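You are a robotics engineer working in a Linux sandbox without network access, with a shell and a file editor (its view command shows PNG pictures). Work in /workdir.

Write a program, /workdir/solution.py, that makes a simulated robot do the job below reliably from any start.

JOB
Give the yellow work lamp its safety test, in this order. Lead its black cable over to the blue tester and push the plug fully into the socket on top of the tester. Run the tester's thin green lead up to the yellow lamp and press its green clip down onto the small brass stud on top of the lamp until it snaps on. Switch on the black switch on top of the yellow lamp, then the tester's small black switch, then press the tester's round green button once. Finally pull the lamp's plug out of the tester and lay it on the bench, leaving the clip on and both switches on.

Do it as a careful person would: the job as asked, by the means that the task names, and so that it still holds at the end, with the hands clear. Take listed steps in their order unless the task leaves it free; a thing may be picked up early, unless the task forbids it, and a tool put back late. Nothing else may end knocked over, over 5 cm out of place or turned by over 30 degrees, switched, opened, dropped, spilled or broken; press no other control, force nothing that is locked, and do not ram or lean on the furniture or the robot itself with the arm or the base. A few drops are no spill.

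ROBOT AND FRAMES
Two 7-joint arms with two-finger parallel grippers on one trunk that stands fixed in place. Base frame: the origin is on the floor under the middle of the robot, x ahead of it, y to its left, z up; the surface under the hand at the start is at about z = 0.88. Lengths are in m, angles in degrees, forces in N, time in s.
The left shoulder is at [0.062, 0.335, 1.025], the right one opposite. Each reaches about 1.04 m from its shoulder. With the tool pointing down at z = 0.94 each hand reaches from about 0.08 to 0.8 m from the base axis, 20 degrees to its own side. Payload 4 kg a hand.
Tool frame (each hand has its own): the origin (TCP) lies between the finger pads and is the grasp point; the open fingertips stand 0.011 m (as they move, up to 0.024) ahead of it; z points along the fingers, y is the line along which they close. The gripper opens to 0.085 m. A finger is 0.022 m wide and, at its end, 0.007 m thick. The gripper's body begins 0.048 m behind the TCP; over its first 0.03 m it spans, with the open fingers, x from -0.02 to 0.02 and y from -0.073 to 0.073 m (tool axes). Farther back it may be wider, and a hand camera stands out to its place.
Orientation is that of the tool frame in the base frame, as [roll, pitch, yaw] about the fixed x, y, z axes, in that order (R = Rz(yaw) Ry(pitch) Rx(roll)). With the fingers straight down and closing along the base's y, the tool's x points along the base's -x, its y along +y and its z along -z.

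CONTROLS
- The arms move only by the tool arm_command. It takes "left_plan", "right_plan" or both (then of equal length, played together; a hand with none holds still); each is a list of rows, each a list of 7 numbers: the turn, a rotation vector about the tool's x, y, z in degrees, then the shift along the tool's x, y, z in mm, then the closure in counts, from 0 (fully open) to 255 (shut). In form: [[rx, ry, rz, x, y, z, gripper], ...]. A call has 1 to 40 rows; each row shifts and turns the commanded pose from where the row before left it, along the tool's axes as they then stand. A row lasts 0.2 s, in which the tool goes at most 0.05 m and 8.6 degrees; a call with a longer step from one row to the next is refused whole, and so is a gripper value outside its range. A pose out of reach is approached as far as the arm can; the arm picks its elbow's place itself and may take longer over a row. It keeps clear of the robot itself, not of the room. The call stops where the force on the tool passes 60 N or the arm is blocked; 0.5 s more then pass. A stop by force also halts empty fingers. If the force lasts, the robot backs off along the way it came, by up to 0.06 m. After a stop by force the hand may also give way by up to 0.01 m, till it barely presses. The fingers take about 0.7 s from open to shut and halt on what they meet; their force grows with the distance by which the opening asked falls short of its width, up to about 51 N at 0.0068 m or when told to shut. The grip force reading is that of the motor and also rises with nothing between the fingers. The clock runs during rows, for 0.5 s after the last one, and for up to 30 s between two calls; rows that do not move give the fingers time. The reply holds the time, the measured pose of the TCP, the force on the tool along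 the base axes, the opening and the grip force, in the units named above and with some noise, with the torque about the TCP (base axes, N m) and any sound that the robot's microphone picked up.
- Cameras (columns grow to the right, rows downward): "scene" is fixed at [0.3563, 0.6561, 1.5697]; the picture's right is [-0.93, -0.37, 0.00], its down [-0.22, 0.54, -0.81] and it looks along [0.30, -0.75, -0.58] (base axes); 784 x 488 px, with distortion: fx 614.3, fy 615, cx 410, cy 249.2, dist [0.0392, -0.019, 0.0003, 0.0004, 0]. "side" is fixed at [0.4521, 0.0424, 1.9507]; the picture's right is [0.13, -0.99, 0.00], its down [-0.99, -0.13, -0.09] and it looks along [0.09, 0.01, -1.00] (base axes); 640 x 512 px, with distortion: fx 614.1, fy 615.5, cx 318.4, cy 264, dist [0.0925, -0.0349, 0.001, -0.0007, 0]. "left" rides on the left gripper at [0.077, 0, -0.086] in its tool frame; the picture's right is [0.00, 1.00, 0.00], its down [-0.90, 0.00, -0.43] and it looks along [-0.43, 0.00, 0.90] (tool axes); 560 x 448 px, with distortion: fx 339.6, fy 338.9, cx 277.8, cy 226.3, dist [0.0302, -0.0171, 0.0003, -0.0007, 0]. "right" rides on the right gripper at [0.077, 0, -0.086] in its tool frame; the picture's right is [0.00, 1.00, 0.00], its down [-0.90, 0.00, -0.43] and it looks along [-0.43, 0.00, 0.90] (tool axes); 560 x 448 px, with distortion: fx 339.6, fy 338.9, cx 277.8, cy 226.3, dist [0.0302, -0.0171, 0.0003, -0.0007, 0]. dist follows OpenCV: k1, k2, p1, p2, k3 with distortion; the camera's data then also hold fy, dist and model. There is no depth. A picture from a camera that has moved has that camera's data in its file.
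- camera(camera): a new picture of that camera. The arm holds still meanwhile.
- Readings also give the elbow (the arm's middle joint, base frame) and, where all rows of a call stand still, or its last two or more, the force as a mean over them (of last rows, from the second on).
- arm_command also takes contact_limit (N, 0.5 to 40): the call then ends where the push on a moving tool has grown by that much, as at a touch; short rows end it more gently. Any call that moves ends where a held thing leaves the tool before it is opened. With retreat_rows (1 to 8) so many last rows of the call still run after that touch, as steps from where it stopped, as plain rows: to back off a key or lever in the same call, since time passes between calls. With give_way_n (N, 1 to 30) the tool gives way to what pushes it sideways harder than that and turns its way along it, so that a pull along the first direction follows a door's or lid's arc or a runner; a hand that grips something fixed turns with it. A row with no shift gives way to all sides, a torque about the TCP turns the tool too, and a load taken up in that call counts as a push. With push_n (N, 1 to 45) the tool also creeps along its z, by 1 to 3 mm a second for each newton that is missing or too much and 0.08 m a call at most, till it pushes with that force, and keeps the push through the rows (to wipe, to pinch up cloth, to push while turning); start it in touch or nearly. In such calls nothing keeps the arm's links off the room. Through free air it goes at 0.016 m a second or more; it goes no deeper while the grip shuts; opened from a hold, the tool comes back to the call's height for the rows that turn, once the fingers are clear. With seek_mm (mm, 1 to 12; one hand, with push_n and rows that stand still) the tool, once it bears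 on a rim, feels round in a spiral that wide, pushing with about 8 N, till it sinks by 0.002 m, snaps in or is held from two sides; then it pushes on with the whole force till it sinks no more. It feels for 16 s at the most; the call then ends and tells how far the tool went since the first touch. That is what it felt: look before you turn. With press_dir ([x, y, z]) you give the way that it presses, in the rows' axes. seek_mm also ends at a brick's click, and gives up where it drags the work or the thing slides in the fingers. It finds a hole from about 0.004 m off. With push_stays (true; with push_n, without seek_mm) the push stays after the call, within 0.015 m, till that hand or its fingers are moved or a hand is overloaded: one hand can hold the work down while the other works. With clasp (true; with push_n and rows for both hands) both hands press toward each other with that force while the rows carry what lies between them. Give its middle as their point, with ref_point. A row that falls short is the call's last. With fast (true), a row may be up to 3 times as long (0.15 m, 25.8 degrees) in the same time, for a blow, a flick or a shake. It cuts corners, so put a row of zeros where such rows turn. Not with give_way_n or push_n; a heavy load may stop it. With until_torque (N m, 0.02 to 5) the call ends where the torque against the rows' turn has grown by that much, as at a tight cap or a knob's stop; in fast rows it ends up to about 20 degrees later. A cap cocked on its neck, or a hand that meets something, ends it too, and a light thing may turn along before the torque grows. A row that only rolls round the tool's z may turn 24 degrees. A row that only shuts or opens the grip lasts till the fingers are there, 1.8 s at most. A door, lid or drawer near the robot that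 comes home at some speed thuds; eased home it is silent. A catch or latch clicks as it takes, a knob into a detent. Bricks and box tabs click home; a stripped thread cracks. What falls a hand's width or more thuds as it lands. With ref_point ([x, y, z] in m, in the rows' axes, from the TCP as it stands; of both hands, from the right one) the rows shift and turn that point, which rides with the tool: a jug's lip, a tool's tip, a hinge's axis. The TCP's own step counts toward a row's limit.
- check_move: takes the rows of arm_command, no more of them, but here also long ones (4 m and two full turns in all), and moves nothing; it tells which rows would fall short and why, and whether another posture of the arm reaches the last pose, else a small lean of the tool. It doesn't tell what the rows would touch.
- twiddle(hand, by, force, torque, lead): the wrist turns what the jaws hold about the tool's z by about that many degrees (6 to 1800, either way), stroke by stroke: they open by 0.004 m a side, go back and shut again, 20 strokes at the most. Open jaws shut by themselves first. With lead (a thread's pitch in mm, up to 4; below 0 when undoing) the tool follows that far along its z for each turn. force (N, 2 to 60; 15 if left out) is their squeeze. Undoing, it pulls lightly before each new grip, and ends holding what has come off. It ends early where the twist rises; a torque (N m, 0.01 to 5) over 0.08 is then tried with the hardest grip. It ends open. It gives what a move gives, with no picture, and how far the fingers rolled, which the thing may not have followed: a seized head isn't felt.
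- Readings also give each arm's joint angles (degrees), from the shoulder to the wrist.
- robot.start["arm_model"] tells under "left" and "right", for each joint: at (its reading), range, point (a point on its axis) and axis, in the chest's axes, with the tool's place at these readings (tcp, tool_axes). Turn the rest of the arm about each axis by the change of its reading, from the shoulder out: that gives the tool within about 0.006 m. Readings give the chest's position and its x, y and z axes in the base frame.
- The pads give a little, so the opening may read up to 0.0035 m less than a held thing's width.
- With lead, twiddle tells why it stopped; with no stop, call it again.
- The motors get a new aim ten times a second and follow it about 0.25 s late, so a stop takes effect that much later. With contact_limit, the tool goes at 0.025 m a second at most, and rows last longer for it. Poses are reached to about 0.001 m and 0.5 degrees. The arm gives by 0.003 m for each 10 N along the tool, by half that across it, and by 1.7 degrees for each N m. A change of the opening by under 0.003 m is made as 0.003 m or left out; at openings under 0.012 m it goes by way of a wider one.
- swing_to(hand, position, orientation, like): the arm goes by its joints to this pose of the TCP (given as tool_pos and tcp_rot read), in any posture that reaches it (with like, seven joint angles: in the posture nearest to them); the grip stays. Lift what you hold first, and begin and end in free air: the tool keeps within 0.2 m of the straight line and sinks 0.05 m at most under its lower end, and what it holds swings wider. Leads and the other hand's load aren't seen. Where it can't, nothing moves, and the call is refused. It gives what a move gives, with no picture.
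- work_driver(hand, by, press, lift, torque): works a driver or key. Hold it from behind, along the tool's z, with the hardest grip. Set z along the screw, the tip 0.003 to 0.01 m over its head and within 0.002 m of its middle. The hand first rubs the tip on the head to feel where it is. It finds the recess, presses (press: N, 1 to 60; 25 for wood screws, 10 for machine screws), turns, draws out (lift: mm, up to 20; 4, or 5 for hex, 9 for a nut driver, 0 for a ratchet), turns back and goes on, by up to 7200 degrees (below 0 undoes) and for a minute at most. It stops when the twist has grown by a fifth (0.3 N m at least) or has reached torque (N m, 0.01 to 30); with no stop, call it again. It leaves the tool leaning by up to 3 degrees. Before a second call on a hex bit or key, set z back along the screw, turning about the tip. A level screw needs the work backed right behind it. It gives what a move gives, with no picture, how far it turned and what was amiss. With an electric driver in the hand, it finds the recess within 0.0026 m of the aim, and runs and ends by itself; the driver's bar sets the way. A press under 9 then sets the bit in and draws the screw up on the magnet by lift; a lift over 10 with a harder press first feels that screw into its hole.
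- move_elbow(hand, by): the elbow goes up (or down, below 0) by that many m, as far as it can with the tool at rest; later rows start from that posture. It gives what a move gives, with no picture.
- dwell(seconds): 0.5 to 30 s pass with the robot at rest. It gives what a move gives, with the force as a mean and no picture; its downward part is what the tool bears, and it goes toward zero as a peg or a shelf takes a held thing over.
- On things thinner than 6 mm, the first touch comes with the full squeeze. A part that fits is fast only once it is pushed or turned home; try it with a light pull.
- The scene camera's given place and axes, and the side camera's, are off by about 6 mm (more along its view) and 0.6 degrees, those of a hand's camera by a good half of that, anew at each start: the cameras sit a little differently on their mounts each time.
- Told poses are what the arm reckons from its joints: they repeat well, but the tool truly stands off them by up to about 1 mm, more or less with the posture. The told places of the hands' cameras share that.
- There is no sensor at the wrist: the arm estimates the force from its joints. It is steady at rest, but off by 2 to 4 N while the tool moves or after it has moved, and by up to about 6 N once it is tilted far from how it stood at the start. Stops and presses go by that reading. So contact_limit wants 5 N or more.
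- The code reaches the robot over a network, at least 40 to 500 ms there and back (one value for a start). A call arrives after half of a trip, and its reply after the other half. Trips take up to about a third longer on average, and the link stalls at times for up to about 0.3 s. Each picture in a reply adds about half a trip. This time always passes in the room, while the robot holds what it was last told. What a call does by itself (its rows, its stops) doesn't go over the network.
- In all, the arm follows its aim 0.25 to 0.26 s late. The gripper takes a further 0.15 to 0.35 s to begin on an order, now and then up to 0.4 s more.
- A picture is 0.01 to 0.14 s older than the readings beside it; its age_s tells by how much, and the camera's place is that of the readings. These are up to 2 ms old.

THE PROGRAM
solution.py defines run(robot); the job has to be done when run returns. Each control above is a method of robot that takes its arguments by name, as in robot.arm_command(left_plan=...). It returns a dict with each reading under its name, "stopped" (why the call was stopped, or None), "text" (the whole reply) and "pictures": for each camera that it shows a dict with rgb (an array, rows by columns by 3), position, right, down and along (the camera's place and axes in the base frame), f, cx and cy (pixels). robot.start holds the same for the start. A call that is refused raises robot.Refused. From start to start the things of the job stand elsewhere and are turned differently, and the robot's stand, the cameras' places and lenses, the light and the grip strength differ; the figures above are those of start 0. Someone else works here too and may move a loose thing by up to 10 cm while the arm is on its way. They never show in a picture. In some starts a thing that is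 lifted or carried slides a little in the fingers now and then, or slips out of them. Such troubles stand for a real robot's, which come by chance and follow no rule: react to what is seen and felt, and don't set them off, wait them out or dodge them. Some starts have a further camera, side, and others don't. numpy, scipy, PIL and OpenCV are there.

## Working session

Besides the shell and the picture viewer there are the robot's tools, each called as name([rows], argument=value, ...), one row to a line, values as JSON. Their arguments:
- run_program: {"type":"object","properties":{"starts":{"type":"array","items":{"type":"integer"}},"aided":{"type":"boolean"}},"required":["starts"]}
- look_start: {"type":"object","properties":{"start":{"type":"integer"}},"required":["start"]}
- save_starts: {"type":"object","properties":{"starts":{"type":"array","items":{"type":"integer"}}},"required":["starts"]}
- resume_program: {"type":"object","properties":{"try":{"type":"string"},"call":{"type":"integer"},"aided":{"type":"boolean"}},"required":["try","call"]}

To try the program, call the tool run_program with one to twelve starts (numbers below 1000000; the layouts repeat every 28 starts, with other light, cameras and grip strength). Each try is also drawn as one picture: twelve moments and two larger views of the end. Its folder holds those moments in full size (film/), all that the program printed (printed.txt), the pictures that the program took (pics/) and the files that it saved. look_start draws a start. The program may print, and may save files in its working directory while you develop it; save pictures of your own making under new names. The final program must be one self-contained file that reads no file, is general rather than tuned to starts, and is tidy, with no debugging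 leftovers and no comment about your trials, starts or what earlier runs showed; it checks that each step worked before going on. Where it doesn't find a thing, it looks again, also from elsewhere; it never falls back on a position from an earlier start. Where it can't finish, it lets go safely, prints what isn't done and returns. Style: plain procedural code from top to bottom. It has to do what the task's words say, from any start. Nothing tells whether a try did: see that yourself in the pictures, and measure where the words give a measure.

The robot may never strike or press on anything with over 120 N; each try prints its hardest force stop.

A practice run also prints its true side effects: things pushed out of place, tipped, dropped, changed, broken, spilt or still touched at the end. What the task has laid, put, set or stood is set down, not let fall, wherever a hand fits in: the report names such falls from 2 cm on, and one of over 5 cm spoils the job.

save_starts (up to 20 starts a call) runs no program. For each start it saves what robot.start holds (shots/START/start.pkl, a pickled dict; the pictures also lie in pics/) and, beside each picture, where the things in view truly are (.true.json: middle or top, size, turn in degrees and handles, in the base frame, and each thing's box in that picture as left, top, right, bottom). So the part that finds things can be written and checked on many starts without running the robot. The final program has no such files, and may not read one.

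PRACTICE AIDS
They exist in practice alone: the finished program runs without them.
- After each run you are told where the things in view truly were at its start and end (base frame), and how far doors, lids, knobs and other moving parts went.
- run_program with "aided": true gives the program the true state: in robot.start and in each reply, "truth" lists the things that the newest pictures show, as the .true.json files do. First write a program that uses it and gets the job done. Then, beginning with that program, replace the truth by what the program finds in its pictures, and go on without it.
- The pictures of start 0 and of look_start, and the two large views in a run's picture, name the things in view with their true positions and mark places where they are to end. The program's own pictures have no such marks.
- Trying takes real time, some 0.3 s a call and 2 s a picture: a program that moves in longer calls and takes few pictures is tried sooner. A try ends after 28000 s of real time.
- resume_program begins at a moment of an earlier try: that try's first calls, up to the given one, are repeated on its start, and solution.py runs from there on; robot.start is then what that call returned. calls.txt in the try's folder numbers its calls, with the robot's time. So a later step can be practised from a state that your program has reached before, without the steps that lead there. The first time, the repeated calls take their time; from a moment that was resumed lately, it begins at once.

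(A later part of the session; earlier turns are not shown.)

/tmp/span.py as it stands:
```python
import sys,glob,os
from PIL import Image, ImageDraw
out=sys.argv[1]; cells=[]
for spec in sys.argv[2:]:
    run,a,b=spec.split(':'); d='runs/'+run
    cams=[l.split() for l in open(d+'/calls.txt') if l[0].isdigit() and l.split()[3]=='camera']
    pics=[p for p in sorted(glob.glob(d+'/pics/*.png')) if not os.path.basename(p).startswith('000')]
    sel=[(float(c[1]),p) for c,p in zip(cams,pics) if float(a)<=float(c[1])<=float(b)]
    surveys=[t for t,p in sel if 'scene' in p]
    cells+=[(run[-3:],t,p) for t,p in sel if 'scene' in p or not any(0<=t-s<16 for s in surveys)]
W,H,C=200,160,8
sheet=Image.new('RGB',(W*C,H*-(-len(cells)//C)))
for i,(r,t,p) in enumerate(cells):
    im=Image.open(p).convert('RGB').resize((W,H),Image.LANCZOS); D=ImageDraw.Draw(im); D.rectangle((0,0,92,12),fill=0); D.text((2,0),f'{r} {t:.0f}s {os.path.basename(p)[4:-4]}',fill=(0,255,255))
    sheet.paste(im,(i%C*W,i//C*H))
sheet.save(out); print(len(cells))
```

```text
truly, at the start (base frame, m): yellow task lamp plug middle [0.879, 0.124, 0.902], turned 178.0 degrees; test outlet on top of the appliance tester middle [0.65, -0.195, 0.958], turned 90.0 degrees; yellow task lamp middle [0.539, 0.28, 0.967], turned 72.0 degrees; yellow task lamp switch middle [0.544, 0.278, 1.06], turned to -0.0 degrees (shut 0.0, open 60.0); appliance tester power switch middle [0.615, -0.035, 0.95], turned to -0.0 degrees (shut 0.0, open 60.0); appliance tester test button middle [0.62, -0.09, 0.944], slid to -0.0 (shut 0.0, open 0.004); voltage pen switch middle [0.467, -0.333, 0.908], turned to -0.0 degrees (shut 0.0, open 60.0); voltage pen middle [0.457, -0.385, 0.891], turned 170.0 degrees; heat gun dial middle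 [0.555, -0.6, 1.095], turned to 0.0 degrees (shut 0.0, open 120.0); earth test lead middle [0.509, -0.034, 0.883]; electrician bench second drawer middle [0.576, -0.312, 0.762], slid to 0.0 (shut 0.0, open 0.34); white flex offcut middle [0.432, 0.025, 0.883]
truly, at the end (base frame, m): yellow task lamp plug middle [0.851, -0.088, 0.902], turned 121.0 degrees; test outlet on top of the appliance tester middle [0.65, -0.195, 0.958], turned 90.0 degrees; yellow task lamp middle [0.549, 0.245, 0.967], turned 34.0 degrees; yellow task lamp switch middle [0.546, 0.249, 1.06], turned to 60.0 degrees (shut 0.0, open 60.0); appliance tester power switch middle [0.625, -0.035, 0.95], turned to 60.0 degrees (shut 0.0, open 60.0); appliance tester test button middle [0.62, -0.09, 0.944], slid to -0.0 (shut 0.0, open 0.004); green earth clip middle [0.582, 0.267, 1.071], turned -106.0 degrees; heat gun dial middle [0.555, -0.6, 1.095], turned to 0.0 degrees (shut 0.0, open 120.0); red task lamp switch middle [0.695, 0.43, 1.06], turned to -0.0 degrees (shut 0.0, open 60.0); voltage pen switch middle [0.467, -0.333, 0.908], turned to -0.0 degrees (shut 0.0, open 60.0); voltage pen middle [0.457, -0.385, 0.891], turned 170.0 degrees; red task lamp middle [0.7, 0.43, 0.967], turned -90.0 degrees; earth test lead middle [0.454, 0.129, 0.913]; ceiling rose middle [0.81, 0.31, 1.467], turned -89.0 degrees; ceiling rose middle [0.81, 0.41, 1.467], turned -89.0 degrees
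truly, parts that move: yellow task lamp switch turns from 0 (shut) to 60 (open) degrees: -0 at the start, -0 to 60 on the way, 60 at the end; appliance tester power switch turns from 0 (shut) to 60 (open) degrees: -0 at the start, -0 to 60 on the way, 60 at the end; appliance tester test button slides from 0 (shut) to 4 (open) mm: -0 at the start, -0 to 3 on the way, -0 at the end; voltage pen switch turns from 0 (shut) to 60 (open) degrees: -0 at the start, -0 to -0 on the way, -0 at the end; heat gun dial turns from 0 (shut) to 120 (open) degrees: 0 at the start, 0 to 0 on the way, 0 at the end; electrician bench second drawer slides from 0 (shut) to 340 (open) mm: 0 at the start, 0 to 0 on the way, 0 at the end; red task lamp switch turns from 0 (shut) to 60 (open) degrees: -0 at the start, -0 to -0 on the way, -0 at the end; electrician bench first drawer slides from 0 (shut) to 340 (open) mm: 0 at the start, 0 to 0 on the way, 0 at the end
Done: find the tester and the lamp
Done: plug the lamp into the tester
Done: snap the clip onto the stud
Done: switch the lamp on
Done: switch the tester on
Done: press the test button
Done: unplug the lamp and lay the plug on the bench
Done: see that the clip and both switches are still on

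start 429: the program ran to its end; ended at 284 s after 141 calls; force stops 0; side effects: none; picture: runs/051_start429/film.png
truly, at the start (base frame, m): yellow task lamp plug middle [0.708, 0.065, 0.9], turned 81.0 degrees; test outlet on top of the appliance tester middle [0.65, -0.195, 0.958], turned 90.0 degrees; yellow task lamp middle [0.503, 0.35, 0.967], turned 1.0 degrees; yellow task lamp switch middle [0.503, 0.345, 1.06], turned to -0.0 degrees (shut 0.0, open 60.0); appliance tester power switch middle [0.615, -0.035, 0.95], turned to -0.0 degrees (shut 0.0, open 60.0); appliance tester test button middle [0.62, -0.09, 0.944], slid to -0.0 (shut 0.0, open 0.004); voltage pen switch middle [0.467, -0.333, 0.908], turned to -0.0 degrees (shut 0.0, open 60.0); voltage pen middle [0.457, -0.385, 0.891], turned 170.0 degrees; earth test lead middle [0.509, -0.034, 0.883]; electrician bench second drawer middle [0.576, -0.312, 0.762], slid to 0.0 (shut 0.0, open 0.34); white flex offcut middle [0.432, 0.025, 0.883]
truly, at the end (base frame, m): yellow task lamp plug middle [0.853, -0.083, 0.9], turned 117.0 degrees; test outlet on top of the appliance tester middle [0.65, -0.195, 0.958], turned 90.0 degrees; yellow task lamp middle [0.513, 0.316, 0.967], turned -24.0 degrees; yellow task lamp switch middle [0.515, 0.321, 1.06], turned to 60.0 degrees (shut 0.0, open 60.0); appliance tester power switch middle [0.625, -0.035, 0.95], turned to 60.0 degrees (shut 0.0, open 60.0); appliance tester test button middle [0.62, -0.09, 0.944], slid to -0.0 (shut 0.0, open 0.004); green earth clip middle [0.549, 0.3, 1.071], turned -30.0 degrees; heat gun dial middle [0.555, -0.6, 1.095], turned to 0.0 degrees (shut 0.0, open 120.0); red task lamp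 switch middle [0.695, 0.43, 1.06], turned to -0.0 degrees (shut 0.0, open 60.0); voltage pen switch middle [0.467, -0.333, 0.908], turned to -0.0 degrees (shut 0.0, open 60.0); voltage pen middle [0.457, -0.385, 0.891], turned 170.0 degrees; red task lamp middle [0.7, 0.43, 0.967], turned -90.0 degrees; earth test lead middle [0.448, 0.144, 0.904]; cross screwdriver middle [0.803, -0.25, 1.465], turned -92.0 degrees
truly, parts that move: yellow task lamp switch turns from 0 (shut) to 60 (open) degrees: -0 at the start, -0 to 60 on the way, 60 at the end; appliance tester power switch turns from 0 (shut) to 60 (open) degrees: -0 at the start, -0 to 60 on the way, 60 at the end; appliance tester test button slides from 0 (shut) to 4 (open) mm: -0 at the start, -0 to 2.5 on the way, -0 at the end; voltage pen switch turns from 0 (shut) to 60 (open) degrees: -0 at the start, -0 to -0 on the way, -0 at the end; electrician bench second drawer slides from 0 (shut) to 340 (open) mm: 0 at the start, 0 to 0 on the way, 0 at the end; red task lamp switch turns from 0 (shut) to 60 (open) degrees: -0 at the start, -0 to -0 on the way, -0 at the end; electrician bench first drawer slides from 0 (shut) to 340 (open) mm: 0 at the start, 0 to 0 on the way, 0 at the end; heat gun dial turns from 0 (shut) to 120 (open) degrees: 0 at the start, 0 to 0 on the way, 0 at the end
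Done: find the tester and the lamp
Done: plug the lamp into the tester
Done: snap the clip onto the stud
Done: switch the lamp on
Done: switch the tester on
Done: press the test button
Done: unplug the lamp and lay the plug on the bench
Done: see that the clip and both switches are still on

start 431: the program ran to its end; ended at 330 s after 166 calls; force stops 0; side effects: none; picture: runs/051_start431/film.png
truly, at the start (base frame, m): yellow task lamp plug middle [0.918, -0.083, 0.902], turned -173.0 degrees; test outlet on top of the appliance tester middle [0.65, -0.245, 0.958], turned 90.0 degrees; yellow task lamp middle [0.882, 0.081, 0.967], turned 83.0 degrees; yellow task lamp switch middle [0.887, 0.08, 1.06], turned to -0.0 degrees (shut 0.0, open 60.0); appliance tester power switch middle [0.615, -0.085, 0.95], turned to -0.0 degrees (shut 0.0, open 60.0); appliance tester test button middle [0.62, -0.14, 0.944], slid to -0.0 (shut 0.0, open 0.004); voltage pen switch middle [0.467, -0.383, 0.908], turned to -0.0 degrees (shut 0.0, open 60.0); voltage pen middle [0.457, -0.435, 0.891], turned 170.0 degrees; red task lamp switch middle [0.695, 0.38, 1.06], turned to -0.0 degrees (shut 0.0, open 60.0); heat gun dial middle [0.555, -0.65, 1.095], turned to 0.0 degrees (shut 0.0, open 120.0); red task lamp middle [0.7, 0.38, 0.967], turned -90.0 degrees; earth test lead middle [0.509, -0.084, 0.883]; white flex offcut middle [0.432, -0.025, 0.883]; green earth clip middle [0.57, 0.07, 0.897], turned -90.0 degrees; electrician bench second drawer middle [0.576, -0.362, 0.762], slid to 0.0 (shut 0.0, open 0.34)
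truly, at the end (base frame, m): yellow task lamp plug middle [0.866, -0.103, 0.9], turned -107.0 degrees; test outlet on top of the appliance tester middle [0.65, -0.245, 0.958], turned 90.0 degrees; yellow task lamp middle [0.885, 0.083, 0.967], turned 94.0 degrees; yellow task lamp switch middle [0.88, 0.082, 1.06], turned to 60.0 degrees (shut 0.0, open 60.0); appliance tester power switch middle [0.625, -0.085, 0.95], turned to 60.0 degrees (shut 0.0, open 60.0); appliance tester test button middle [0.62, -0.14, 0.944], slid to -0.0 (shut 0.0, open 0.004); red task lamp switch middle [0.695, 0.38, 1.06], turned to -0.0 degrees (shut 0.0, open 60.0); heat gun dial middle [0.555, -0.65, 1.095], turned to 0.0 degrees (shut 0.0, open 120.0); voltage pen switch middle [0.467, -0.383, 0.908], turned to -0.0 degrees (shut 0.0, open 60.0); voltage pen middle [0.457, -0.435, 0.891], turned 170.0 degrees; red task lamp middle [0.7, 0.38, 0.967], turned -90.0 degrees; cross screwdriver middle [0.803, -0.3, 1.465], turned -92.0 degrees; ceiling rose middle [0.81, 0.36, 1.467], turned -89.0 degrees; ceiling rose middle [0.81, 0.26, 1.467], turned -89.0 degrees
truly, parts that move: yellow task lamp switch turns from 0 (shut) to 60 (open) degrees: -0 at the start, -0 to 60 on the way, 60 at the end; appliance tester power switch turns from 0 (shut) to 60 (open) degrees: -0 at the start, -0 to 60 on the way, 60 at the end; appliance tester test button slides from 0 (shut) to 4 (open) mm: -0 at the start, -0 to 3 on the way, -0 at the end; voltage pen switch turns from 0 (shut) to 60 (open) degrees: -0 at the start, -0 to -0 on the way, -0 at the end; red task lamp switch turns from 0 (shut) to 60 (open) degrees: -0 at the start, -0 to -0 on the way, -0 at the end; heat gun dial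 turns from 0 (shut) to 120 (open) degrees: 0 at the start, 0 to 0 on the way, 0 at the end; electrician bench second drawer slides from 0 (shut) to 340 (open) mm: 0 at the start, 0 to 0 on the way, 0 at the end; electrician bench first drawer slides from 0 (shut) to 340 (open) mm: 0 at the start, 0 to 0 on the way, 0 at the end
Done: find the tester and the lamp
Done: plug the lamp into the tester
Done: snap the clip onto the stud
Done: switch the lamp on
Done: switch the tester on
Done: press the test button
Done: unplug the lamp and lay the plug on the bench
Done: see that the clip and both switches are still on

start 433: the program ran to its end; ended at 312 s after 142 calls; force stops 0; side effects: none; picture: runs/051_start433/film.png
truly, at the start (base frame, m): yellow task lamp plug middle [0.706, -0.009, 0.901], turned 52.0 degrees; test outlet on top of the appliance tester middle [0.55, -0.195, 0.958], turned 90.0 degrees; yellow task lamp middle [0.61, 0.126, 0.967], turned 88.0 degrees; yellow task lamp switch middle [0.615, 0.126, 1.06], turned to -0.0 degrees (shut 0.0, open 60.0); appliance tester power switch middle [0.515, -0.035, 0.95], turned to -0.0 degrees (shut 0.0, open 60.0); appliance tester test button middle [0.52, -0.09, 0.944], slid to -0.0 (shut 0.0, open 0.004); green earth clip middle [0.47, 0.12, 0.897], turned -90.0 degrees; voltage pen switch middle [0.367, -0.333, 0.908], turned to -0.0 degrees (shut 0.0, open 60.0); ceiling rose middle [0.71, 0.21, 1.467], turned -88.0 degrees; white flex offcut middle [0.332, 0.025, 0.883]; earth test lead middle [0.409, -0.034, 0.883]; hank of earth sleeving middle [0.717, 0.075, 1.461], turned -90.0 degrees; hank of earth sleeving middle [0.717, -0.045, 1.461], turned -90.0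 degrees; red task lamp switch middle [0.595, 0.43, 1.06], turned to -0.0 degrees (shut 0.0, open 60.0); ceiling rose middle [0.71, 0.31, 1.467], turned -89.0 degrees; voltage pen middle [0.357, -0.385, 0.891], turned 170.0 degrees
truly, at the end (base frame, m): yellow task lamp plug middle [0.706, -0.085, 0.901], turned 80.0 degrees; test outlet on top of the appliance tester middle [0.55, -0.195, 0.958], turned 90.0 degrees; yellow task lamp middle [0.61, 0.125, 0.967], turned 88.0 degrees; yellow task lamp switch middle [0.605, 0.125, 1.06], turned to 60.0 degrees (shut 0.0, open 60.0); appliance tester power switch middle [0.525, -0.035, 0.95], turned to 60.0 degrees (shut 0.0, open 60.0); appliance tester test button middle [0.52, -0.09, 0.944], slid to -0.0 (shut 0.0, open 0.004); heat gun dial middle [0.455, -0.6, 1.095], turned to 0.0 degrees (shut 0.0, open 120.0); green earth clip middle [0.611, 0.165, 1.071], turned -70.0 degrees; ceiling rose middle [0.71, 0.41, 1.467], turned -89.0 degrees; ceiling rose middle [0.71, 0.31, 1.467], turned -89.0 degrees; red task lamp middle [0.6, 0.43, 0.967], turned -90.0 degrees; voltage pen switch middle [0.367, -0.333, 0.908], turned to -0.0 degrees (shut 0.0, open 60.0); ceiling rose middle [0.71, 0.21, 1.467], turned -88.0 degrees; voltage pen middle [0.357, -0.385, 0.891], turned 170.0 degrees; heat gun lead middle [0.712, -0.528, 1.041]
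truly, parts that move: yellow task lamp switch turns from 0 (shut) to 60 (open) degrees: -0 at the start, -0 to 60 on the way, 60 at the end; appliance tester power switch turns from 0 (shut) to 60 (open) degrees: -0 at the start, -0 to 60 on the way, 60 at the end; appliance tester test button slides from 0 (shut) to 4 (open) mm: -0 at the start, -0 to 3 on the way, -0 at the end; voltage pen switch turns from 0 (shut) to 60 (open) degrees: -0 at the start, -0 to -0 on the way, -0 at the end; red task lamp switch turns from 0 (shut) to 60 (open) degrees: -0 at the start, -0 to -0 on the way, -0 at the end; heat gun dial turns from 0 (shut) to 120 (open) degrees: 0 at the start, 0 to 0 on the way, 0 at the end; electrician bench first drawer slides from 0 (shut) to 340 (open) mm: 0 at the start, 0 to 0 on the way, 0 at the end; electrician bench second drawer slides from 0 (shut) to 340 (open) mm: 0 at the start, 0 to 0 on the way, 0 at the end
Done: find the tester and the lamp
Done: plug the lamp into the tester
Done: snap the clip onto the stud
Done: switch the lamp on
Done: switch the tester on
Done: press the test button
Done: unplug the lamp and lay the plug on the bench
Done: see that the clip and both switches are still on

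start 435: the program ran to its end; ended at 423 s after 209 calls; force stops 0; side effects: none; picture: runs/051_start435/film.png
truly, at the start (base frame, m): yellow task lamp plug middle [0.796, 0.187, 0.902], turned -40.0 degrees; test outlet on top of the appliance tester middle [0.6, -0.245, 0.958], turned 90.0 degrees; yellow task lamp middle [0.718, 0.075, 0.967], turned 167.0 degrees; yellow task lamp switch middle [0.719, 0.08, 1.06], turned to -0.0 degrees (shut 0.0, open 60.0); appliance tester power switch middle [0.565, -0.085, 0.95], turned to -0.0 degrees (shut 0.0, open 60.0); appliance tester test button middle [0.57, -0.14, 0.944], slid to -0.0 (shut 0.0, open 0.004); red task lamp switch middle [0.645, 0.38, 1.06], turned to -0.0 degrees (shut 0.0, open 60.0); red task lamp middle [0.65, 0.38, 0.967], turned -90.0 degrees; green earth clip middle [0.52, 0.07, 0.897], turned -90.0 degrees; earth test lead middle [0.459, -0.084, 0.883]; white flex offcut middle [0.382, -0.025, 0.883]; electrician bench first drawer middle [0.526, 0.159, 0.762], slid to 0.0 (shut 0.0, open 0.34); voltage pen switch middle [0.417, -0.383, 0.908], turned to -0.0 degrees (shut 0.0, open 60.0)
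truly, at the end (base frame, m): yellow task lamp plug middle [0.818, -0.128, 0.902], turned 108.0 degrees; test outlet on top of the appliance tester middle [0.6, -0.245, 0.958], turned 90.0 degrees; yellow task lamp middle [0.693, 0.049, 0.967], turned -163.0 degrees; yellow task lamp switch middle [0.694, 0.044, 1.06], turned to 59.5 degrees (shut 0.0, open 60.0); appliance tester power switch middle [0.575, -0.085, 0.95], turned to 60.0 degrees (shut 0.0, open 60.0); appliance tester test button middle [0.57, -0.14, 0.944], slid to -0.0 (shut 0.0, open 0.004); red task lamp switch middle [0.645, 0.38, 1.06], turned to -0.0 degrees (shut 0.0, open 60.0); heat gun dial middle [0.505, -0.65, 1.095], turned to 0.0 degrees (shut 0.0, open 120.0); voltage pen switch middle [0.417, -0.383, 0.908], turned to -0.0 degrees (shut 0.0, open 60.0); red task lamp middle [0.65, 0.38, 0.967], turned -90.0 degrees; voltage pen middle [0.407, -0.435, 0.891], turned 170.0 degrees; ceiling rose middle [0.76, 0.36, 1.467], turned -89.0 degrees; cross screwdriver middle [0.753, -0.3, 1.465], turned -92.0 degrees; ceiling rose middle [0.76, 0.26, 1.467], turned -89.0 degrees; ceiling rose middle [0.76, 0.16, 1.467], turned -88.0 degrees; green earth clip middle [0.655, 0.037, 1.071], turned -69.0 degrees
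truly, parts that move: yellow task lamp switch turns from 0 (shut) to 60 (open) degrees: -0 at the start, -0 to 59.5 on the way, 59.5 at the end; appliance tester power switch turns from 0 (shut) to 60 (open) degrees: -0 at the start, -0 to 60 on the way, 60 at the end; appliance tester test button slides from 0 (shut) to 4 (open) mm: -0 at the start, -0 to 2.7 on the way, -0 at the end; red task lamp switch turns from 0 (shut) to 60 (open) degrees: -0 at the start, -0 to -0 on the way, -0 at the end; electrician bench first drawer slides from 0 (shut) to 340 (open) mm: 0 at the start, 0 to 0 on the way, 0 at the end; voltage pen switch turns from 0 (shut) to 60 (open) degrees: -0 at the start, -0 to -0 on the way, -0 at the end; heat gun dial turns from 0 (shut) to 120 (open) degrees: 0 at the start, 0 to 0 on the way, 0 at the end; electrician bench second drawer slides from 0 (shut) to 340 (open) mm: 0 at the start, 0 to 0 on the way, 0 at the end
Done: find the tester and the lamp
Done: plug the lamp into the tester
Done: snap the clip onto the stud
Done: switch the lamp on
Done: switch the tester on
Done: press the test button
Done: unplug the lamp and lay the plug on the bench
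Done: see that the clip and both switches are still on

start 437: the program ran to its end; ended at 275 s after 132 calls; force stops 0; side effects: none; picture: runs/051_start437/film.png
truly, at the start (base frame, m): yellow task lamp plug middle [0.797, 0.086, 0.902], turned 80.0 degrees; test outlet on top of the appliance tester middle [0.55, -0.195, 0.958], turned 90.0 degrees; yellow task lamp middle [0.553, 0.233, 0.967], turned -173.0 degrees; yellow task lamp switch middle [0.552, 0.238, 1.06], turned to -0.0 degrees (shut 0.0, open 60.0); appliance tester power switch middle [0.515, -0.035, 0.95], turned to -0.0 degrees (shut 0.0, open 60.0); appliance tester test button middle [0.52, -0.09, 0.944], slid to -0.0 (shut 0.0, open 0.004); voltage pen switch middle [0.367, -0.333, 0.908], turned to -0.0 degrees (shut 0.0, open 60.0); voltage pen middle [0.357, -0.385, 0.891], turned 170.0 degrees; electrician bench second drawer middle [0.476, -0.312, 0.762], slid to 0.0 (shut 0.0, open 0.34); earth test lead middle [0.409, -0.034, 0.883]; heat gun lead middle [0.712, -0.528, 1.041]; red task lamp switch middle [0.595, 0.43, 1.06], turned to -0.0 degrees (shut 0.0, open 60.0); green earth clip middle [0.47, 0.12, 0.897], turned -90.0 degrees; ceiling rose middle [0.71, 0.21, 1.467], turned -88.0 degrees; white flex offcut middle [0.332, 0.025, 0.883]; ceiling rose middle [0.71, 0.31, 1.467], turned -89.0 degrees
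truly, at the end (base frame, m): yellow task lamp plug middle [0.706, -0.074, 0.902], turned 70.0 degrees; test outlet on top of the appliance tester middle [0.55, -0.195, 0.958], turned 90.0 degrees; yellow task lamp middle [0.553, 0.234, 0.967], turned -172.0 degrees; yellow task lamp switch middle [0.554, 0.23, 1.06], turned to 60.0 degrees (shut 0.0, open 60.0); appliance tester power switch middle [0.525, -0.035, 0.95], turned to 60.0 degrees (shut 0.0, open 60.0); appliance tester test button middle [0.52, -0.09, 0.944], slid to -0.0 (shut 0.0, open 0.004); green earth clip middle [0.514, 0.229, 1.071], turned -29.0 degrees; red task lamp switch middle [0.595, 0.43, 1.06], turned to -0.0 degrees (shut 0.0, open 60.0); heat gun dial middle [0.455, -0.6, 1.095], turned to 0.0 degrees (shut 0.0, open 120.0); ceiling rose middle [0.71, 0.31, 1.467], turned -89.0 degrees; red task lamp middle [0.6, 0.43, 0.967], turned -90.0 degrees; voltage pen switch middle [0.367, -0.333, 0.908], turned to -0.0 degrees (shut 0.0, open 60.0); ceiling rose middle [0.71, 0.21, 1.467], turned -88.0 degrees; voltage pen middle [0.357, -0.385, 0.891], turned 170.0 degrees; heat gun lead middle [0.712, -0.528, 1.041]
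truly, parts that move: yellow task lamp switch turns from 0 (shut) to 60 (open) degrees: -0 at the start, -0 to 60 on the way, 60 at the end; appliance tester power switch turns from 0 (shut) to 60 (open) degrees: -0 at the start, -0 to 60 on the way, 60 at the end; appliance tester test button slides from 0 (shut) to 4 (open) mm: -0 at the start, -0 to 2.9 on the way, -0 at the end; voltage pen switch turns from 0 (shut) to 60 (open) degrees: -0 at the start, -0 to -0 on the way, -0 at the end; electrician bench second drawer slides from 0 (shut) to 340 (open) mm: 0 at the start, 0 to 0 on the way, 0 at the end; red task lamp switch turns from 0 (shut) to 60 (open) degrees: -0 at the start, -0 to -0 on the way, -0 at the end; electrician bench first drawer slides from 0 (shut) to 340 (open) mm: 0 at the start, 0 to 0 on the way, 0 at the end; heat gun dial turns from 0 (shut) to 120 (open) degrees: 0 at the start, 0 to 0 on the way, 0 at the end
Done: find the tester and the lamp
Done: plug the lamp into the tester
Done: snap the clip onto the stud
Done: switch the lamp on
Done: switch the tester on
Done: press the test button
Done: unplug the lamp and lay the plug on the bench
Done: see that the clip and both switches are still on
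```

```bash
cd /workdir; python3 - <<'E'
import glob,os
from PIL import Image, ImageDraw
runs=sorted(glob.glob('runs/051_*'))
W,H=200,160
s=Image.new('RGB',(W*8,H*6))
for i,r in enumerate(runs):
    ps=sorted(glob.glob(r+'/pics/*.png'))[-4:]
    for j,p in enumerate(ps):
        im=Image.open(p).convert('RGB').resize((W,H),Image.LANCZOS); D=ImageDraw.Draw(im); D.rectangle((0,0,24,12),fill=0); D.text((2,0),r[-3:],fill=(0,255,255))
        s.paste(im,((i%2*4+j)*W,i//2*H))
s.save('/tmp/a.png')
E
for r in runs/051_*; do echo -n "${r: -3}:$(ls $r/pics | grep -c "scene.*png")/$(ls $r/pics | grep -c png) "; done; python3 /tmp/span.py /tmp/b.png 051_start435:40:260 051_start431:40:330
```

```text
421:2/42 422:2/41 423:2/42 424:2/47 425:2/41 427:2/41 428:2/42 429:2/43 431:3/53 433:2/42 435:3/63 437:2/41 51
```

View /tmp/a.png

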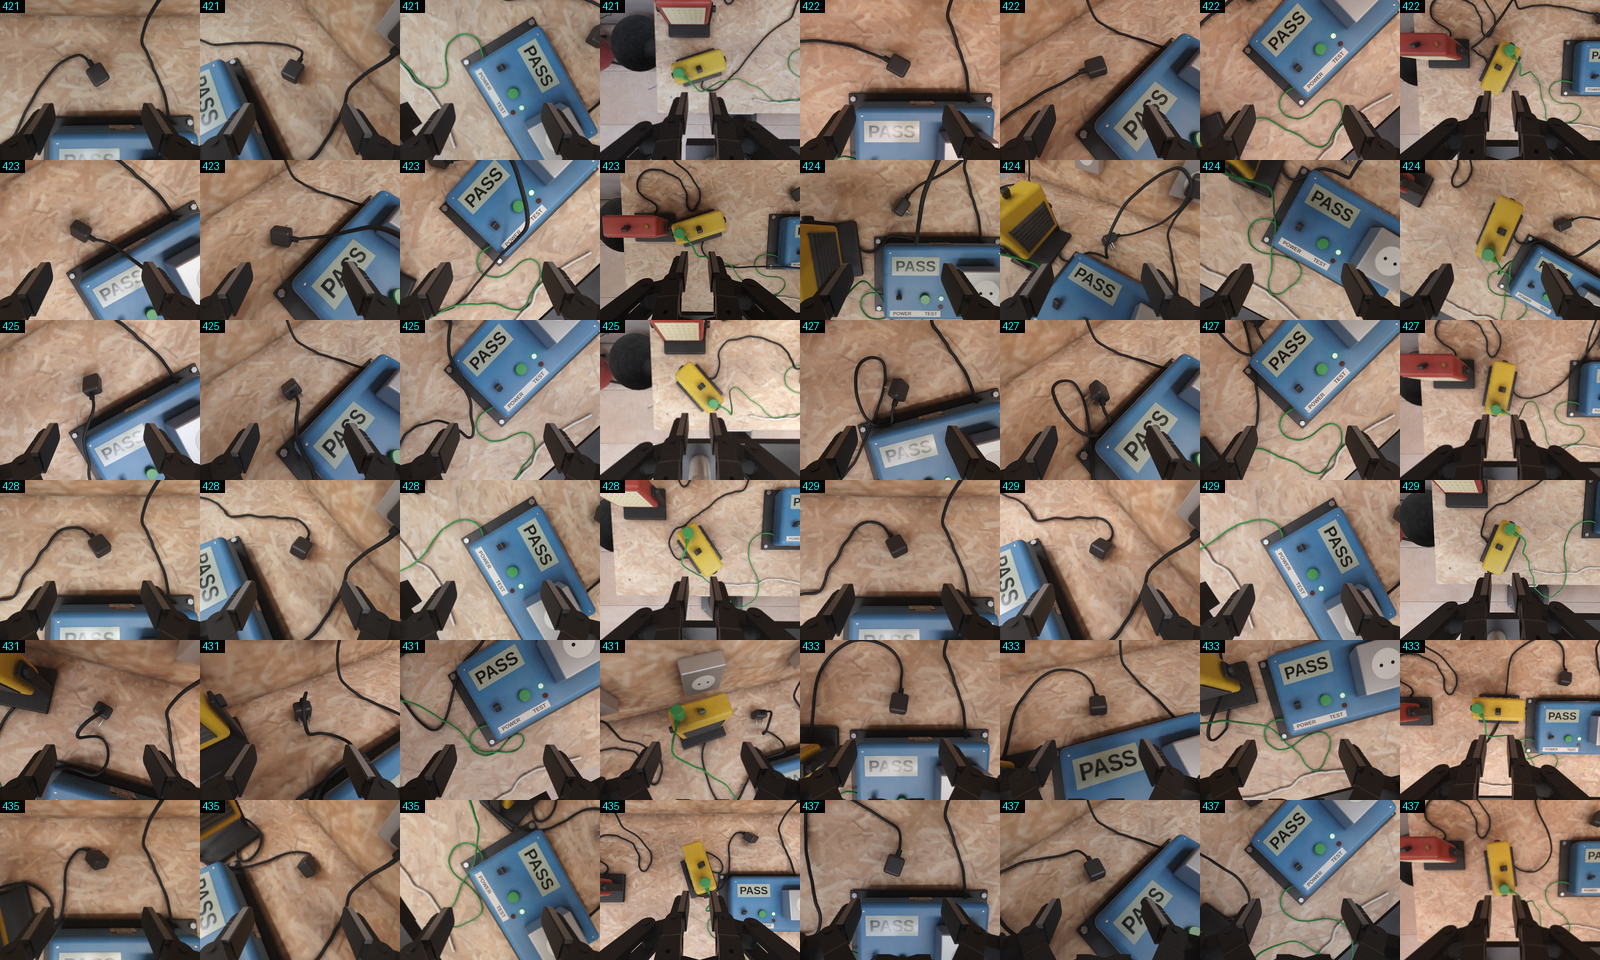

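View /tmp/b.png

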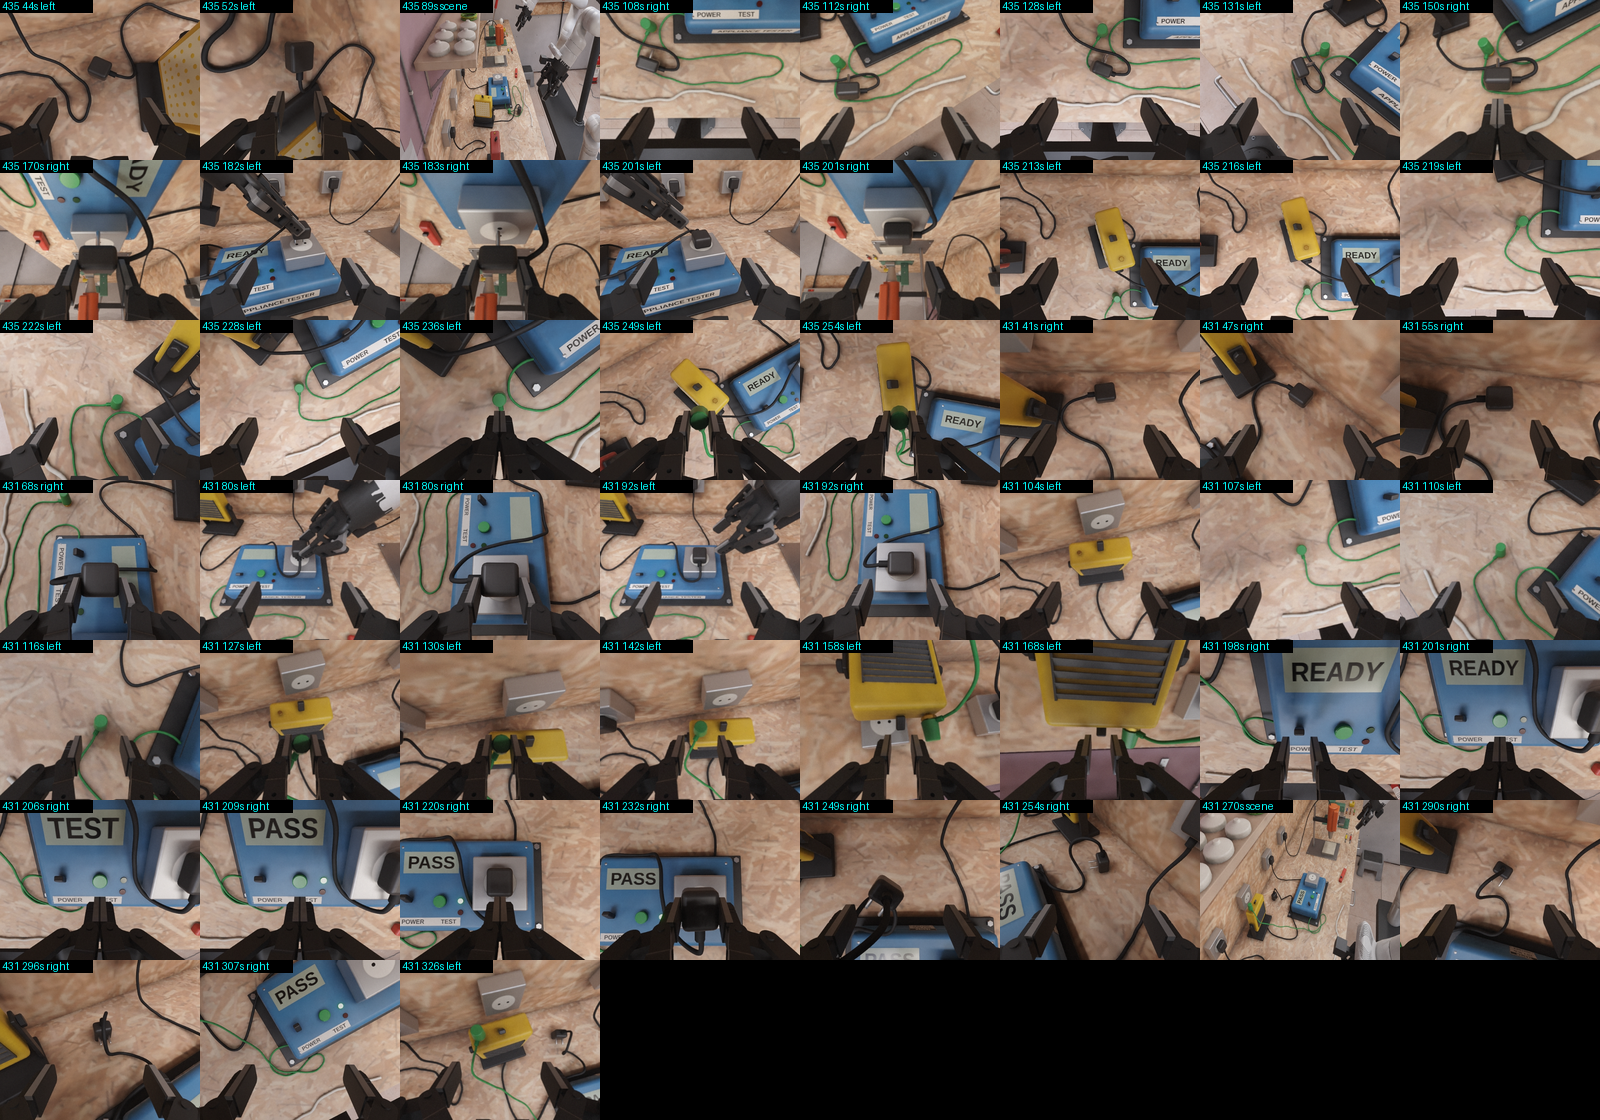

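run_program(starts=[441,442,444,446], aided=false)

```text
start 441: the program ran to its end; ended at 312 s after 145 calls; force stops 0; side effects: none; picture: runs/052_start441/film.png
truly, at the start (base frame, m): yellow task lamp plug middle [0.813, -0.071, 0.902], turned 161.0 degrees; test outlet on top of the appliance tester middle [0.55, -0.195, 0.958], turned 90.0 degrees; yellow task lamp middle [0.409, 0.338, 0.967], turned 9.0 degrees; yellow task lamp switch middle [0.41, 0.333, 1.06], turned to -0.0 degrees (shut 0.0, open 60.0); appliance tester power switch middle [0.515, -0.035, 0.95], turned to -0.0 degrees (shut 0.0, open 60.0); appliance tester test button middle [0.52, -0.09, 0.944], slid to -0.0 (shut 0.0, open 0.004); voltage pen switch middle [0.367, -0.333, 0.908], turned to -0.0 degrees (shut 0.0, open 60.0); voltage pen middle [0.357, -0.385, 0.891], turned 170.0 degrees; heat gun dial middle [0.455, -0.6, 1.095], turned to 0.0 degrees (shut 0.0, open 120.0); electrician bench second drawer middle [0.476, -0.312, 0.762], slid to 0.0 (shut 0.0, open 0.34); earth test lead middle [0.409, -0.034, 0.883]; heat gun lead middle [0.712, -0.528, 1.041]; red task lamp switch middle [0.595, 0.43, 1.06], turned to -0.0 degrees (shut 0.0, open 60.0); green earth clip middle [0.47, 0.12, 0.897], turned -90.0 degrees; ceiling rose middle [0.71, 0.21, 1.467], turned -88.0 degrees; white flex offcut middle [0.332, 0.025, 0.883]
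truly, at the end (base frame, m): yellow task lamp plug middle [0.722, -0.11, 0.902], turned 97.0 degrees; test outlet on top of the appliance tester middle [0.55, -0.195, 0.958], turned 90.0 degrees; yellow task lamp middle [0.415, 0.313, 0.967], turned -10.0 degrees; yellow task lamp switch middle [0.416, 0.318, 1.06], turned to 60.0 degrees (shut 0.0, open 60.0); appliance tester power switch middle [0.525, -0.035, 0.95], turned to 60.0 degrees (shut 0.0, open 60.0); appliance tester test button middle [0.52, -0.09, 0.944], slid to -0.0 (shut 0.0, open 0.004); green earth clip middle [0.455, 0.306, 1.071], turned -33.0 degrees; red task lamp switch middle [0.595, 0.43, 1.06], turned to -0.0 degrees (shut 0.0, open 60.0); heat gun dial middle [0.455, -0.6, 1.095], turned to 0.0 degrees (shut 0.0, open 120.0); ceiling rose middle [0.71, 0.41, 1.467], turned -89.0 degrees; ceiling rose middle [0.71, 0.31, 1.467], turned -89.0 degrees; red task lamp middle [0.6, 0.43, 0.967], turned -90.0 degrees; cross screwdriver middle [0.703, -0.25, 1.465], turned -92.0 degrees; voltage pen switch middle [0.367, -0.333, 0.908], turned to -0.0 degrees (shut 0.0, open 60.0); ceiling rose middle [0.71, 0.21, 1.467], turned -88.0 degrees; voltage pen middle [0.357, -0.385, 0.891], turned 170.0 degrees
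truly, parts that move: yellow task lamp switch turns from 0 (shut) to 60 (open) degrees: -0 at the start, -0 to 60 on the way, 60 at the end; appliance tester power switch turns from 0 (shut) to 60 (open) degrees: -0 at the start, -0 to 60 on the way, 60 at the end; appliance tester test button slides from 0 (shut) to 4 (open) mm: -0 at the start, -0 to 3.6 on the way, -0 at the end; voltage pen switch turns from 0 (shut) to 60 (open) degrees: -0 at the start, -0 to -0 on the way, -0 at the end; heat gun dial turns from 0 (shut) to 120 (open) degrees: 0 at the start, 0 to 0 on the way, 0 at the end; electrician bench second drawer slides from 0 (shut) to 340 (open) mm: 0 at the start, 0 to 0 on the way, 0 at the end; red task lamp switch turns from 0 (shut) to 60 (open) degrees: -0 at the start, -0 to -0 on the way, -0 at the end; electrician bench first drawer slides from 0 (shut) to 340 (open) mm: 0 at the start, 0 to 0 on the way, 0 at the end
Done: find the tester and the lamp
Done: plug the lamp into the tester
Done: snap the clip onto the stud
Done: switch the lamp on
Done: switch the tester on
Done: press the test button
Done: unplug the lamp and lay the plug on the bench
Done: see that the clip and both switches are still on

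start 442: the program ran to its end; ended at 346 s after 154 calls; force stops 0; side effects: none; picture: runs/052_start442/film.png
truly, at the start (base frame, m): yellow task lamp plug middle [0.833, -0.133, 0.902], turned -99.0 degrees; test outlet on top of the appliance tester middle [0.6, -0.195, 0.958], turned 90.0 degrees; yellow task lamp middle [0.846, 0.197, 0.967], turned -6.0 degrees; yellow task lamp switch middle [0.846, 0.192, 1.06], turned to -0.0 degrees (shut 0.0, open 60.0); appliance tester power switch middle [0.565, -0.035, 0.95], turned to -0.0 degrees (shut 0.0, open 60.0); appliance tester test button middle [0.57, -0.09, 0.944], slid to -0.0 (shut 0.0, open 0.004); voltage pen switch middle [0.417, -0.333, 0.908], turned to -0.0 degrees (shut 0.0, open 60.0); voltage pen middle [0.407, -0.385, 0.891], turned 170.0 degrees; heat gun dial middle [0.505, -0.6, 1.095], turned to 0.0 degrees (shut 0.0, open 120.0); earth test lead middle [0.459, -0.034, 0.883]; electrician bench second drawer middle [0.526, -0.312, 0.762], slid to 0.0 (shut 0.0, open 0.34); white flex offcut middle [0.382, 0.025, 0.883]; green earth clip middle [0.52, 0.12, 0.897], turned -90.0 degrees; heat gun lead middle [0.762, -0.528, 1.041]
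truly, at the end (base frame, m): yellow task lamp plug middle [0.73, -0.025, 0.897], turned -81.0 degrees; test outlet on top of the appliance tester middle [0.6, -0.195, 0.958], turned 90.0 degrees; yellow task lamp middle [0.845, 0.195, 0.967], turned -6.0 degrees; yellow task lamp switch middle [0.846, 0.2, 1.06], turned to 59.5 degrees (shut 0.0, open 60.0); appliance tester power switch middle [0.575, -0.035, 0.95], turned to 60.0 degrees (shut 0.0, open 60.0); appliance tester test button middle [0.57, -0.09, 0.944], slid to -0.0 (shut 0.0, open 0.004); heat gun dial middle [0.505, -0.6, 1.095], turned to 0.0 degrees (shut 0.0, open 120.0); red task lamp switch middle [0.645, 0.43, 1.06], turned to -0.0 degrees (shut 0.0, open 60.0); voltage pen switch middle [0.417, -0.333, 0.908], turned to -0.0 degrees (shut 0.0, open 60.0); voltage pen middle [0.407, -0.385, 0.891], turned 170.0 degrees; red task lamp middle [0.65, 0.43, 0.967], turned -90.0 degrees; cross screwdriver middle [0.753, -0.25, 1.465], turned -92.0 degrees; ceiling rose middle [0.76, 0.21, 1.467], turned -88.0 degrees; heat gun lead middle [0.762, -0.528, 1.041]
truly, parts that move: yellow task lamp switch turns from 0 (shut) to 60 (open) degrees: -0 at the start, -0 to 59.5 on the way, 59.5 at the end; appliance tester power switch turns from 0 (shut) to 60 (open) degrees: -0 at the start, -0 to 60 on the way, 60 at the end; appliance tester test button slides from 0 (shut) to 4 (open) mm: -0 at the start, -0 to 2.6 on the way, -0 at the end; voltage pen switch turns from 0 (shut) to 60 (open) degrees: -0 at the start, -0 to -0 on the way, -0 at the end; heat gun dial turns from 0 (shut) to 120 (open) degrees: 0 at the start, 0 to 0 on the way, 0 at the end; electrician bench second drawer slides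 from 0 (shut) to 340 (open) mm: 0 at the start, 0 to 0 on the way, 0 at the end; red task lamp switch turns from 0 (shut) to 60 (open) degrees: -0 at the start, -0 to -0 on the way, -0 at the end; electrician bench first drawer slides from 0 (shut) to 340 (open) mm: 0 at the start, 0 to 0 on the way, 0 at the end
Done: find the tester and the lamp
Done: plug the lamp into the tester
Done: snap the clip onto the stud
Done: switch the lamp on
Done: switch the tester on
Done: press the test button
Done: unplug the lamp and lay the plug on the bench
Done: see that the clip and both switches are still on

start 444: the program ran to its end; ended at 349 s after 152 calls; force stops 0; side effects: none; picture: runs/052_start444/film.png
truly, at the start (base frame, m): yellow task lamp plug middle [0.875, -0.052, 0.902], turned -24.0 degrees; test outlet on top of the appliance tester middle [0.6, -0.195, 0.958], turned 90.0 degrees; yellow task lamp middle [0.664, 0.236, 0.967], turned 126.0 degrees; yellow task lamp switch middle [0.668, 0.239, 1.06], turned to -0.0 degrees (shut 0.0, open 60.0); appliance tester power switch middle [0.565, -0.035, 0.95], turned to -0.0 degrees (shut 0.0, open 60.0); appliance tester test button middle [0.57, -0.09, 0.944], slid to -0.0 (shut 0.0, open 0.004); voltage pen switch middle [0.417, -0.333, 0.908], turned to -0.0 degrees (shut 0.0, open 60.0); voltage pen middle [0.407, -0.385, 0.891], turned 170.0 degrees; heat gun dial middle [0.505, -0.6, 1.095], turned to 0.0 degrees (shut 0.0, open 120.0); earth test lead middle [0.459, -0.034, 0.883]; electrician bench second drawer middle [0.526, -0.312, 0.762], slid to 0.0 (shut 0.0, open 0.34); white flex offcut middle [0.382, 0.025, 0.883]; green earth clip middle [0.52, 0.12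, 0.897], turned -90.0 degrees; heat gun lead middle [0.762, -0.528, 1.041]
truly, at the end (base frame, m): yellow task lamp plug middle [0.748, -0.027, 0.902], turned 81.0 degrees; test outlet on top of the appliance tester middle [0.6, -0.195, 0.958], turned 90.0 degrees; yellow task lamp middle [0.664, 0.235, 0.967], turned 137.0 degrees; yellow task lamp switch middle [0.66, 0.231, 1.06], turned to 60.0 degrees (shut 0.0, open 60.0); appliance tester power switch middle [0.575, -0.035, 0.95], turned to 60.0 degrees (shut 0.0, open 60.0); appliance tester test button middle [0.57, -0.09, 0.944], slid to -0.0 (shut 0.0, open 0.004); green earth clip middle [0.634, 0.262, 1.071], turned -39.0 degrees; heat gun dial middle [0.505, -0.6, 1.095], turned to 0.0 degrees (shut 0.0, open 120.0); red task lamp switch middle [0.645, 0.43, 1.06], turned to -0.0 degrees (shut 0.0, open 60.0); voltage pen switch middle [0.417, -0.333, 0.908], turned to -0.0 degrees (shut 0.0, open 60.0); voltage pen middle [0.407, -0.385, 0.891], turned 170.0 degrees; red task lamp middle [0.65, 0.43, 0.967], turned -90.0 degrees; ceiling rose middle [0.76, 0.31, 1.467], turned -89.0 degrees; ceiling rose middle [0.76, 0.41, 1.467], turned -89.0 degrees; cross screwdriver middle [0.753, -0.25, 1.465], turned -92.0 degrees; ceiling rose middle [0.76, 0.21, 1.467], turned -88.0 degrees
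truly, parts that move: yellow task lamp switch turns from 0 (shut) to 60 (open) degrees: -0 at the start, -0 to 60 on the way, 60 at the end; appliance tester power switch turns from 0 (shut) to 60 (open) degrees: -0 at the start, -0 to 60 on the way, 60 at the end; appliance tester test button slides from 0 (shut) to 4 (open) mm: -0 at the start, -0 to 2.8 on the way, -0 at the end; voltage pen switch turns from 0 (shut) to 60 (open) degrees: -0 at the start, -0 to -0 on the way, -0 at the end; heat gun dial turns from 0 (shut) to 120 (open) degrees: 0 at the start, 0 to 0 on the way, 0 at the end; electrician bench second drawer slides from 0 (shut) to 340 (open) mm: 0 at the start, 0 to 0 on the way, 0 at the end; red task lamp switch turns from 0 (shut) to 60 (open) degrees: -0 at the start, -0 to -0 on the way, -0 at the end; electrician bench first drawer slides from 0 (shut) to 340 (open) mm: 0 at the start, 0 to 0 on the way, 0 at the end
Done: find the tester and the lamp
Done: plug the lamp into the tester
Done: snap the clip onto the stud
Done: switch the lamp on
Done: switch the tester on
Done: press the test button
Done: unplug the lamp and lay the plug on the bench
Done: see that the clip and both switches are still on

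start 446: the program ran to its end; ended at 281 s after 137 calls; force stops 0; side effects: none; picture: runs/052_start446/film.png
truly, at the start (base frame, m): yellow task lamp plug middle [0.735, 0.128, 0.902], turned -115.0 degrees; test outlet on top of the appliance tester middle [0.55, -0.245, 0.958], turned 90.0 degrees; yellow task lamp middle [0.529, 0.165, 0.967], turned -178.0 degrees; yellow task lamp switch middle [0.529, 0.17, 1.06], turned to -0.0 degrees (shut 0.0, open 60.0); appliance tester power switch middle [0.515, -0.085, 0.95], turned to -0.0 degrees (shut 0.0, open 60.0); appliance tester test button middle [0.52, -0.14, 0.944], slid to -0.0 (shut 0.0, open 0.004); voltage pen switch middle [0.367, -0.383, 0.908], turned to -0.0 degrees (shut 0.0, open 60.0); red task lamp switch middle [0.595, 0.38, 1.06], turned to -0.0 degrees (shut 0.0, open 60.0); voltage pen middle [0.357, -0.435, 0.891], turned 170.0 degrees; red task lamp middle [0.6, 0.38, 0.967], turned -90.0 degrees; heat gun dial middle [0.455, -0.65, 1.095], turned to 0.0 degrees (shut 0.0, open 120.0); earth test lead middle [0.409, -0.084, 0.883]; yellow task lamp lead middle [0.597, 0.133, 0.936]; green earth clip middle [0.47, 0.07, 0.897], turned -90.0 degrees; electrician bench second drawer middle [0.476, -0.362, 0.762], slid to 0.0 (shut 0.0, open 0.34); white flex offcut middle [0.332, -0.025, 0.883]
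truly, at the end (base frame, m): yellow task lamp plug middle [0.699, -0.076, 0.902], turned 153.0 degrees; test outlet on top of the appliance tester middle [0.55, -0.245, 0.958], turned 90.0 degrees; yellow task lamp middle [0.529, 0.166, 0.967], turned -177.0 degrees; yellow task lamp switch middle [0.529, 0.161, 1.06], turned to 60.0 degrees (shut 0.0, open 60.0); appliance tester power switch middle [0.525, -0.085, 0.95], turned to 60.0 degrees (shut 0.0, open 60.0); appliance tester test button middle [0.52, -0.14, 0.944], slid to -0.0 (shut 0.0, open 0.004); red task lamp switch middle [0.595, 0.38, 1.06], turned to -0.0 degrees (shut 0.0, open 60.0); green earth clip middle [0.489, 0.164, 1.071], turned -29.0 degrees; heat gun dial middle [0.455, -0.65, 1.095], turned to 0.0 degrees (shut 0.0, open 120.0); ceiling rose middle [0.71, 0.36, 1.467], turned -89.0 degrees; cross screwdriver middle [0.703, -0.3, 1.465], turned -92.0 degrees; red task lamp middle [0.6, 0.38, 0.967], turned -90.0 degrees; ceiling rose middle [0.71, 0.26, 1.467], turned -89.0 degrees; voltage pen switch middle [0.367, -0.383, 0.908], turned to -0.0 degrees (shut 0.0, open 60.0); voltage pen middle [0.357, -0.435, 0.891], turned 170.0 degrees; ceiling rose middle [0.71, 0.16, 1.467], turned -88.0 degrees
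truly, parts that move: yellow task lamp switch turns from 0 (shut) to 60 (open) degrees: -0 at the start, -0 to 60 on the way, 60 at the end; appliance tester power switch turns from 0 (shut) to 60 (open) degrees: -0 at the start, -0 to 60 on the way, 60 at the end; appliance tester test button slides from 0 (shut) to 4 (open) mm: -0 at the start, -0 to 3.7 on the way, -0 at the end; voltage pen switch turns from 0 (shut) to 60 (open) degrees: -0 at the start, -0 to -0 on the way, -0 at the end; red task lamp switch turns from 0 (shut) to 60 (open) degrees: -0 at the start, -0 to -0 on the way, -0 at the end; heat gun dial turns from 0 (shut) to 120 (open) degrees: 0 at the start, 0 to 0 on the way, 0 at the end; electrician bench second drawer slides from 0 (shut) to 340 (open) mm: 0 at the start, 0 to 0 on the way, 0 at the end; electrician bench first drawer slides from 0 (shut) to 340 (open) mm: 0 at the start, 0 to 0 on the way, 0 at the end
Done: find the tester and the lamp
Done: plug the lamp into the tester
Done: snap the clip onto the stud
Done: switch the lamp on
Done: switch the tester on
Done: press the test button
Done: unplug the lamp and lay the plug on the bench
Done: see that the clip and both switches are still on
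```

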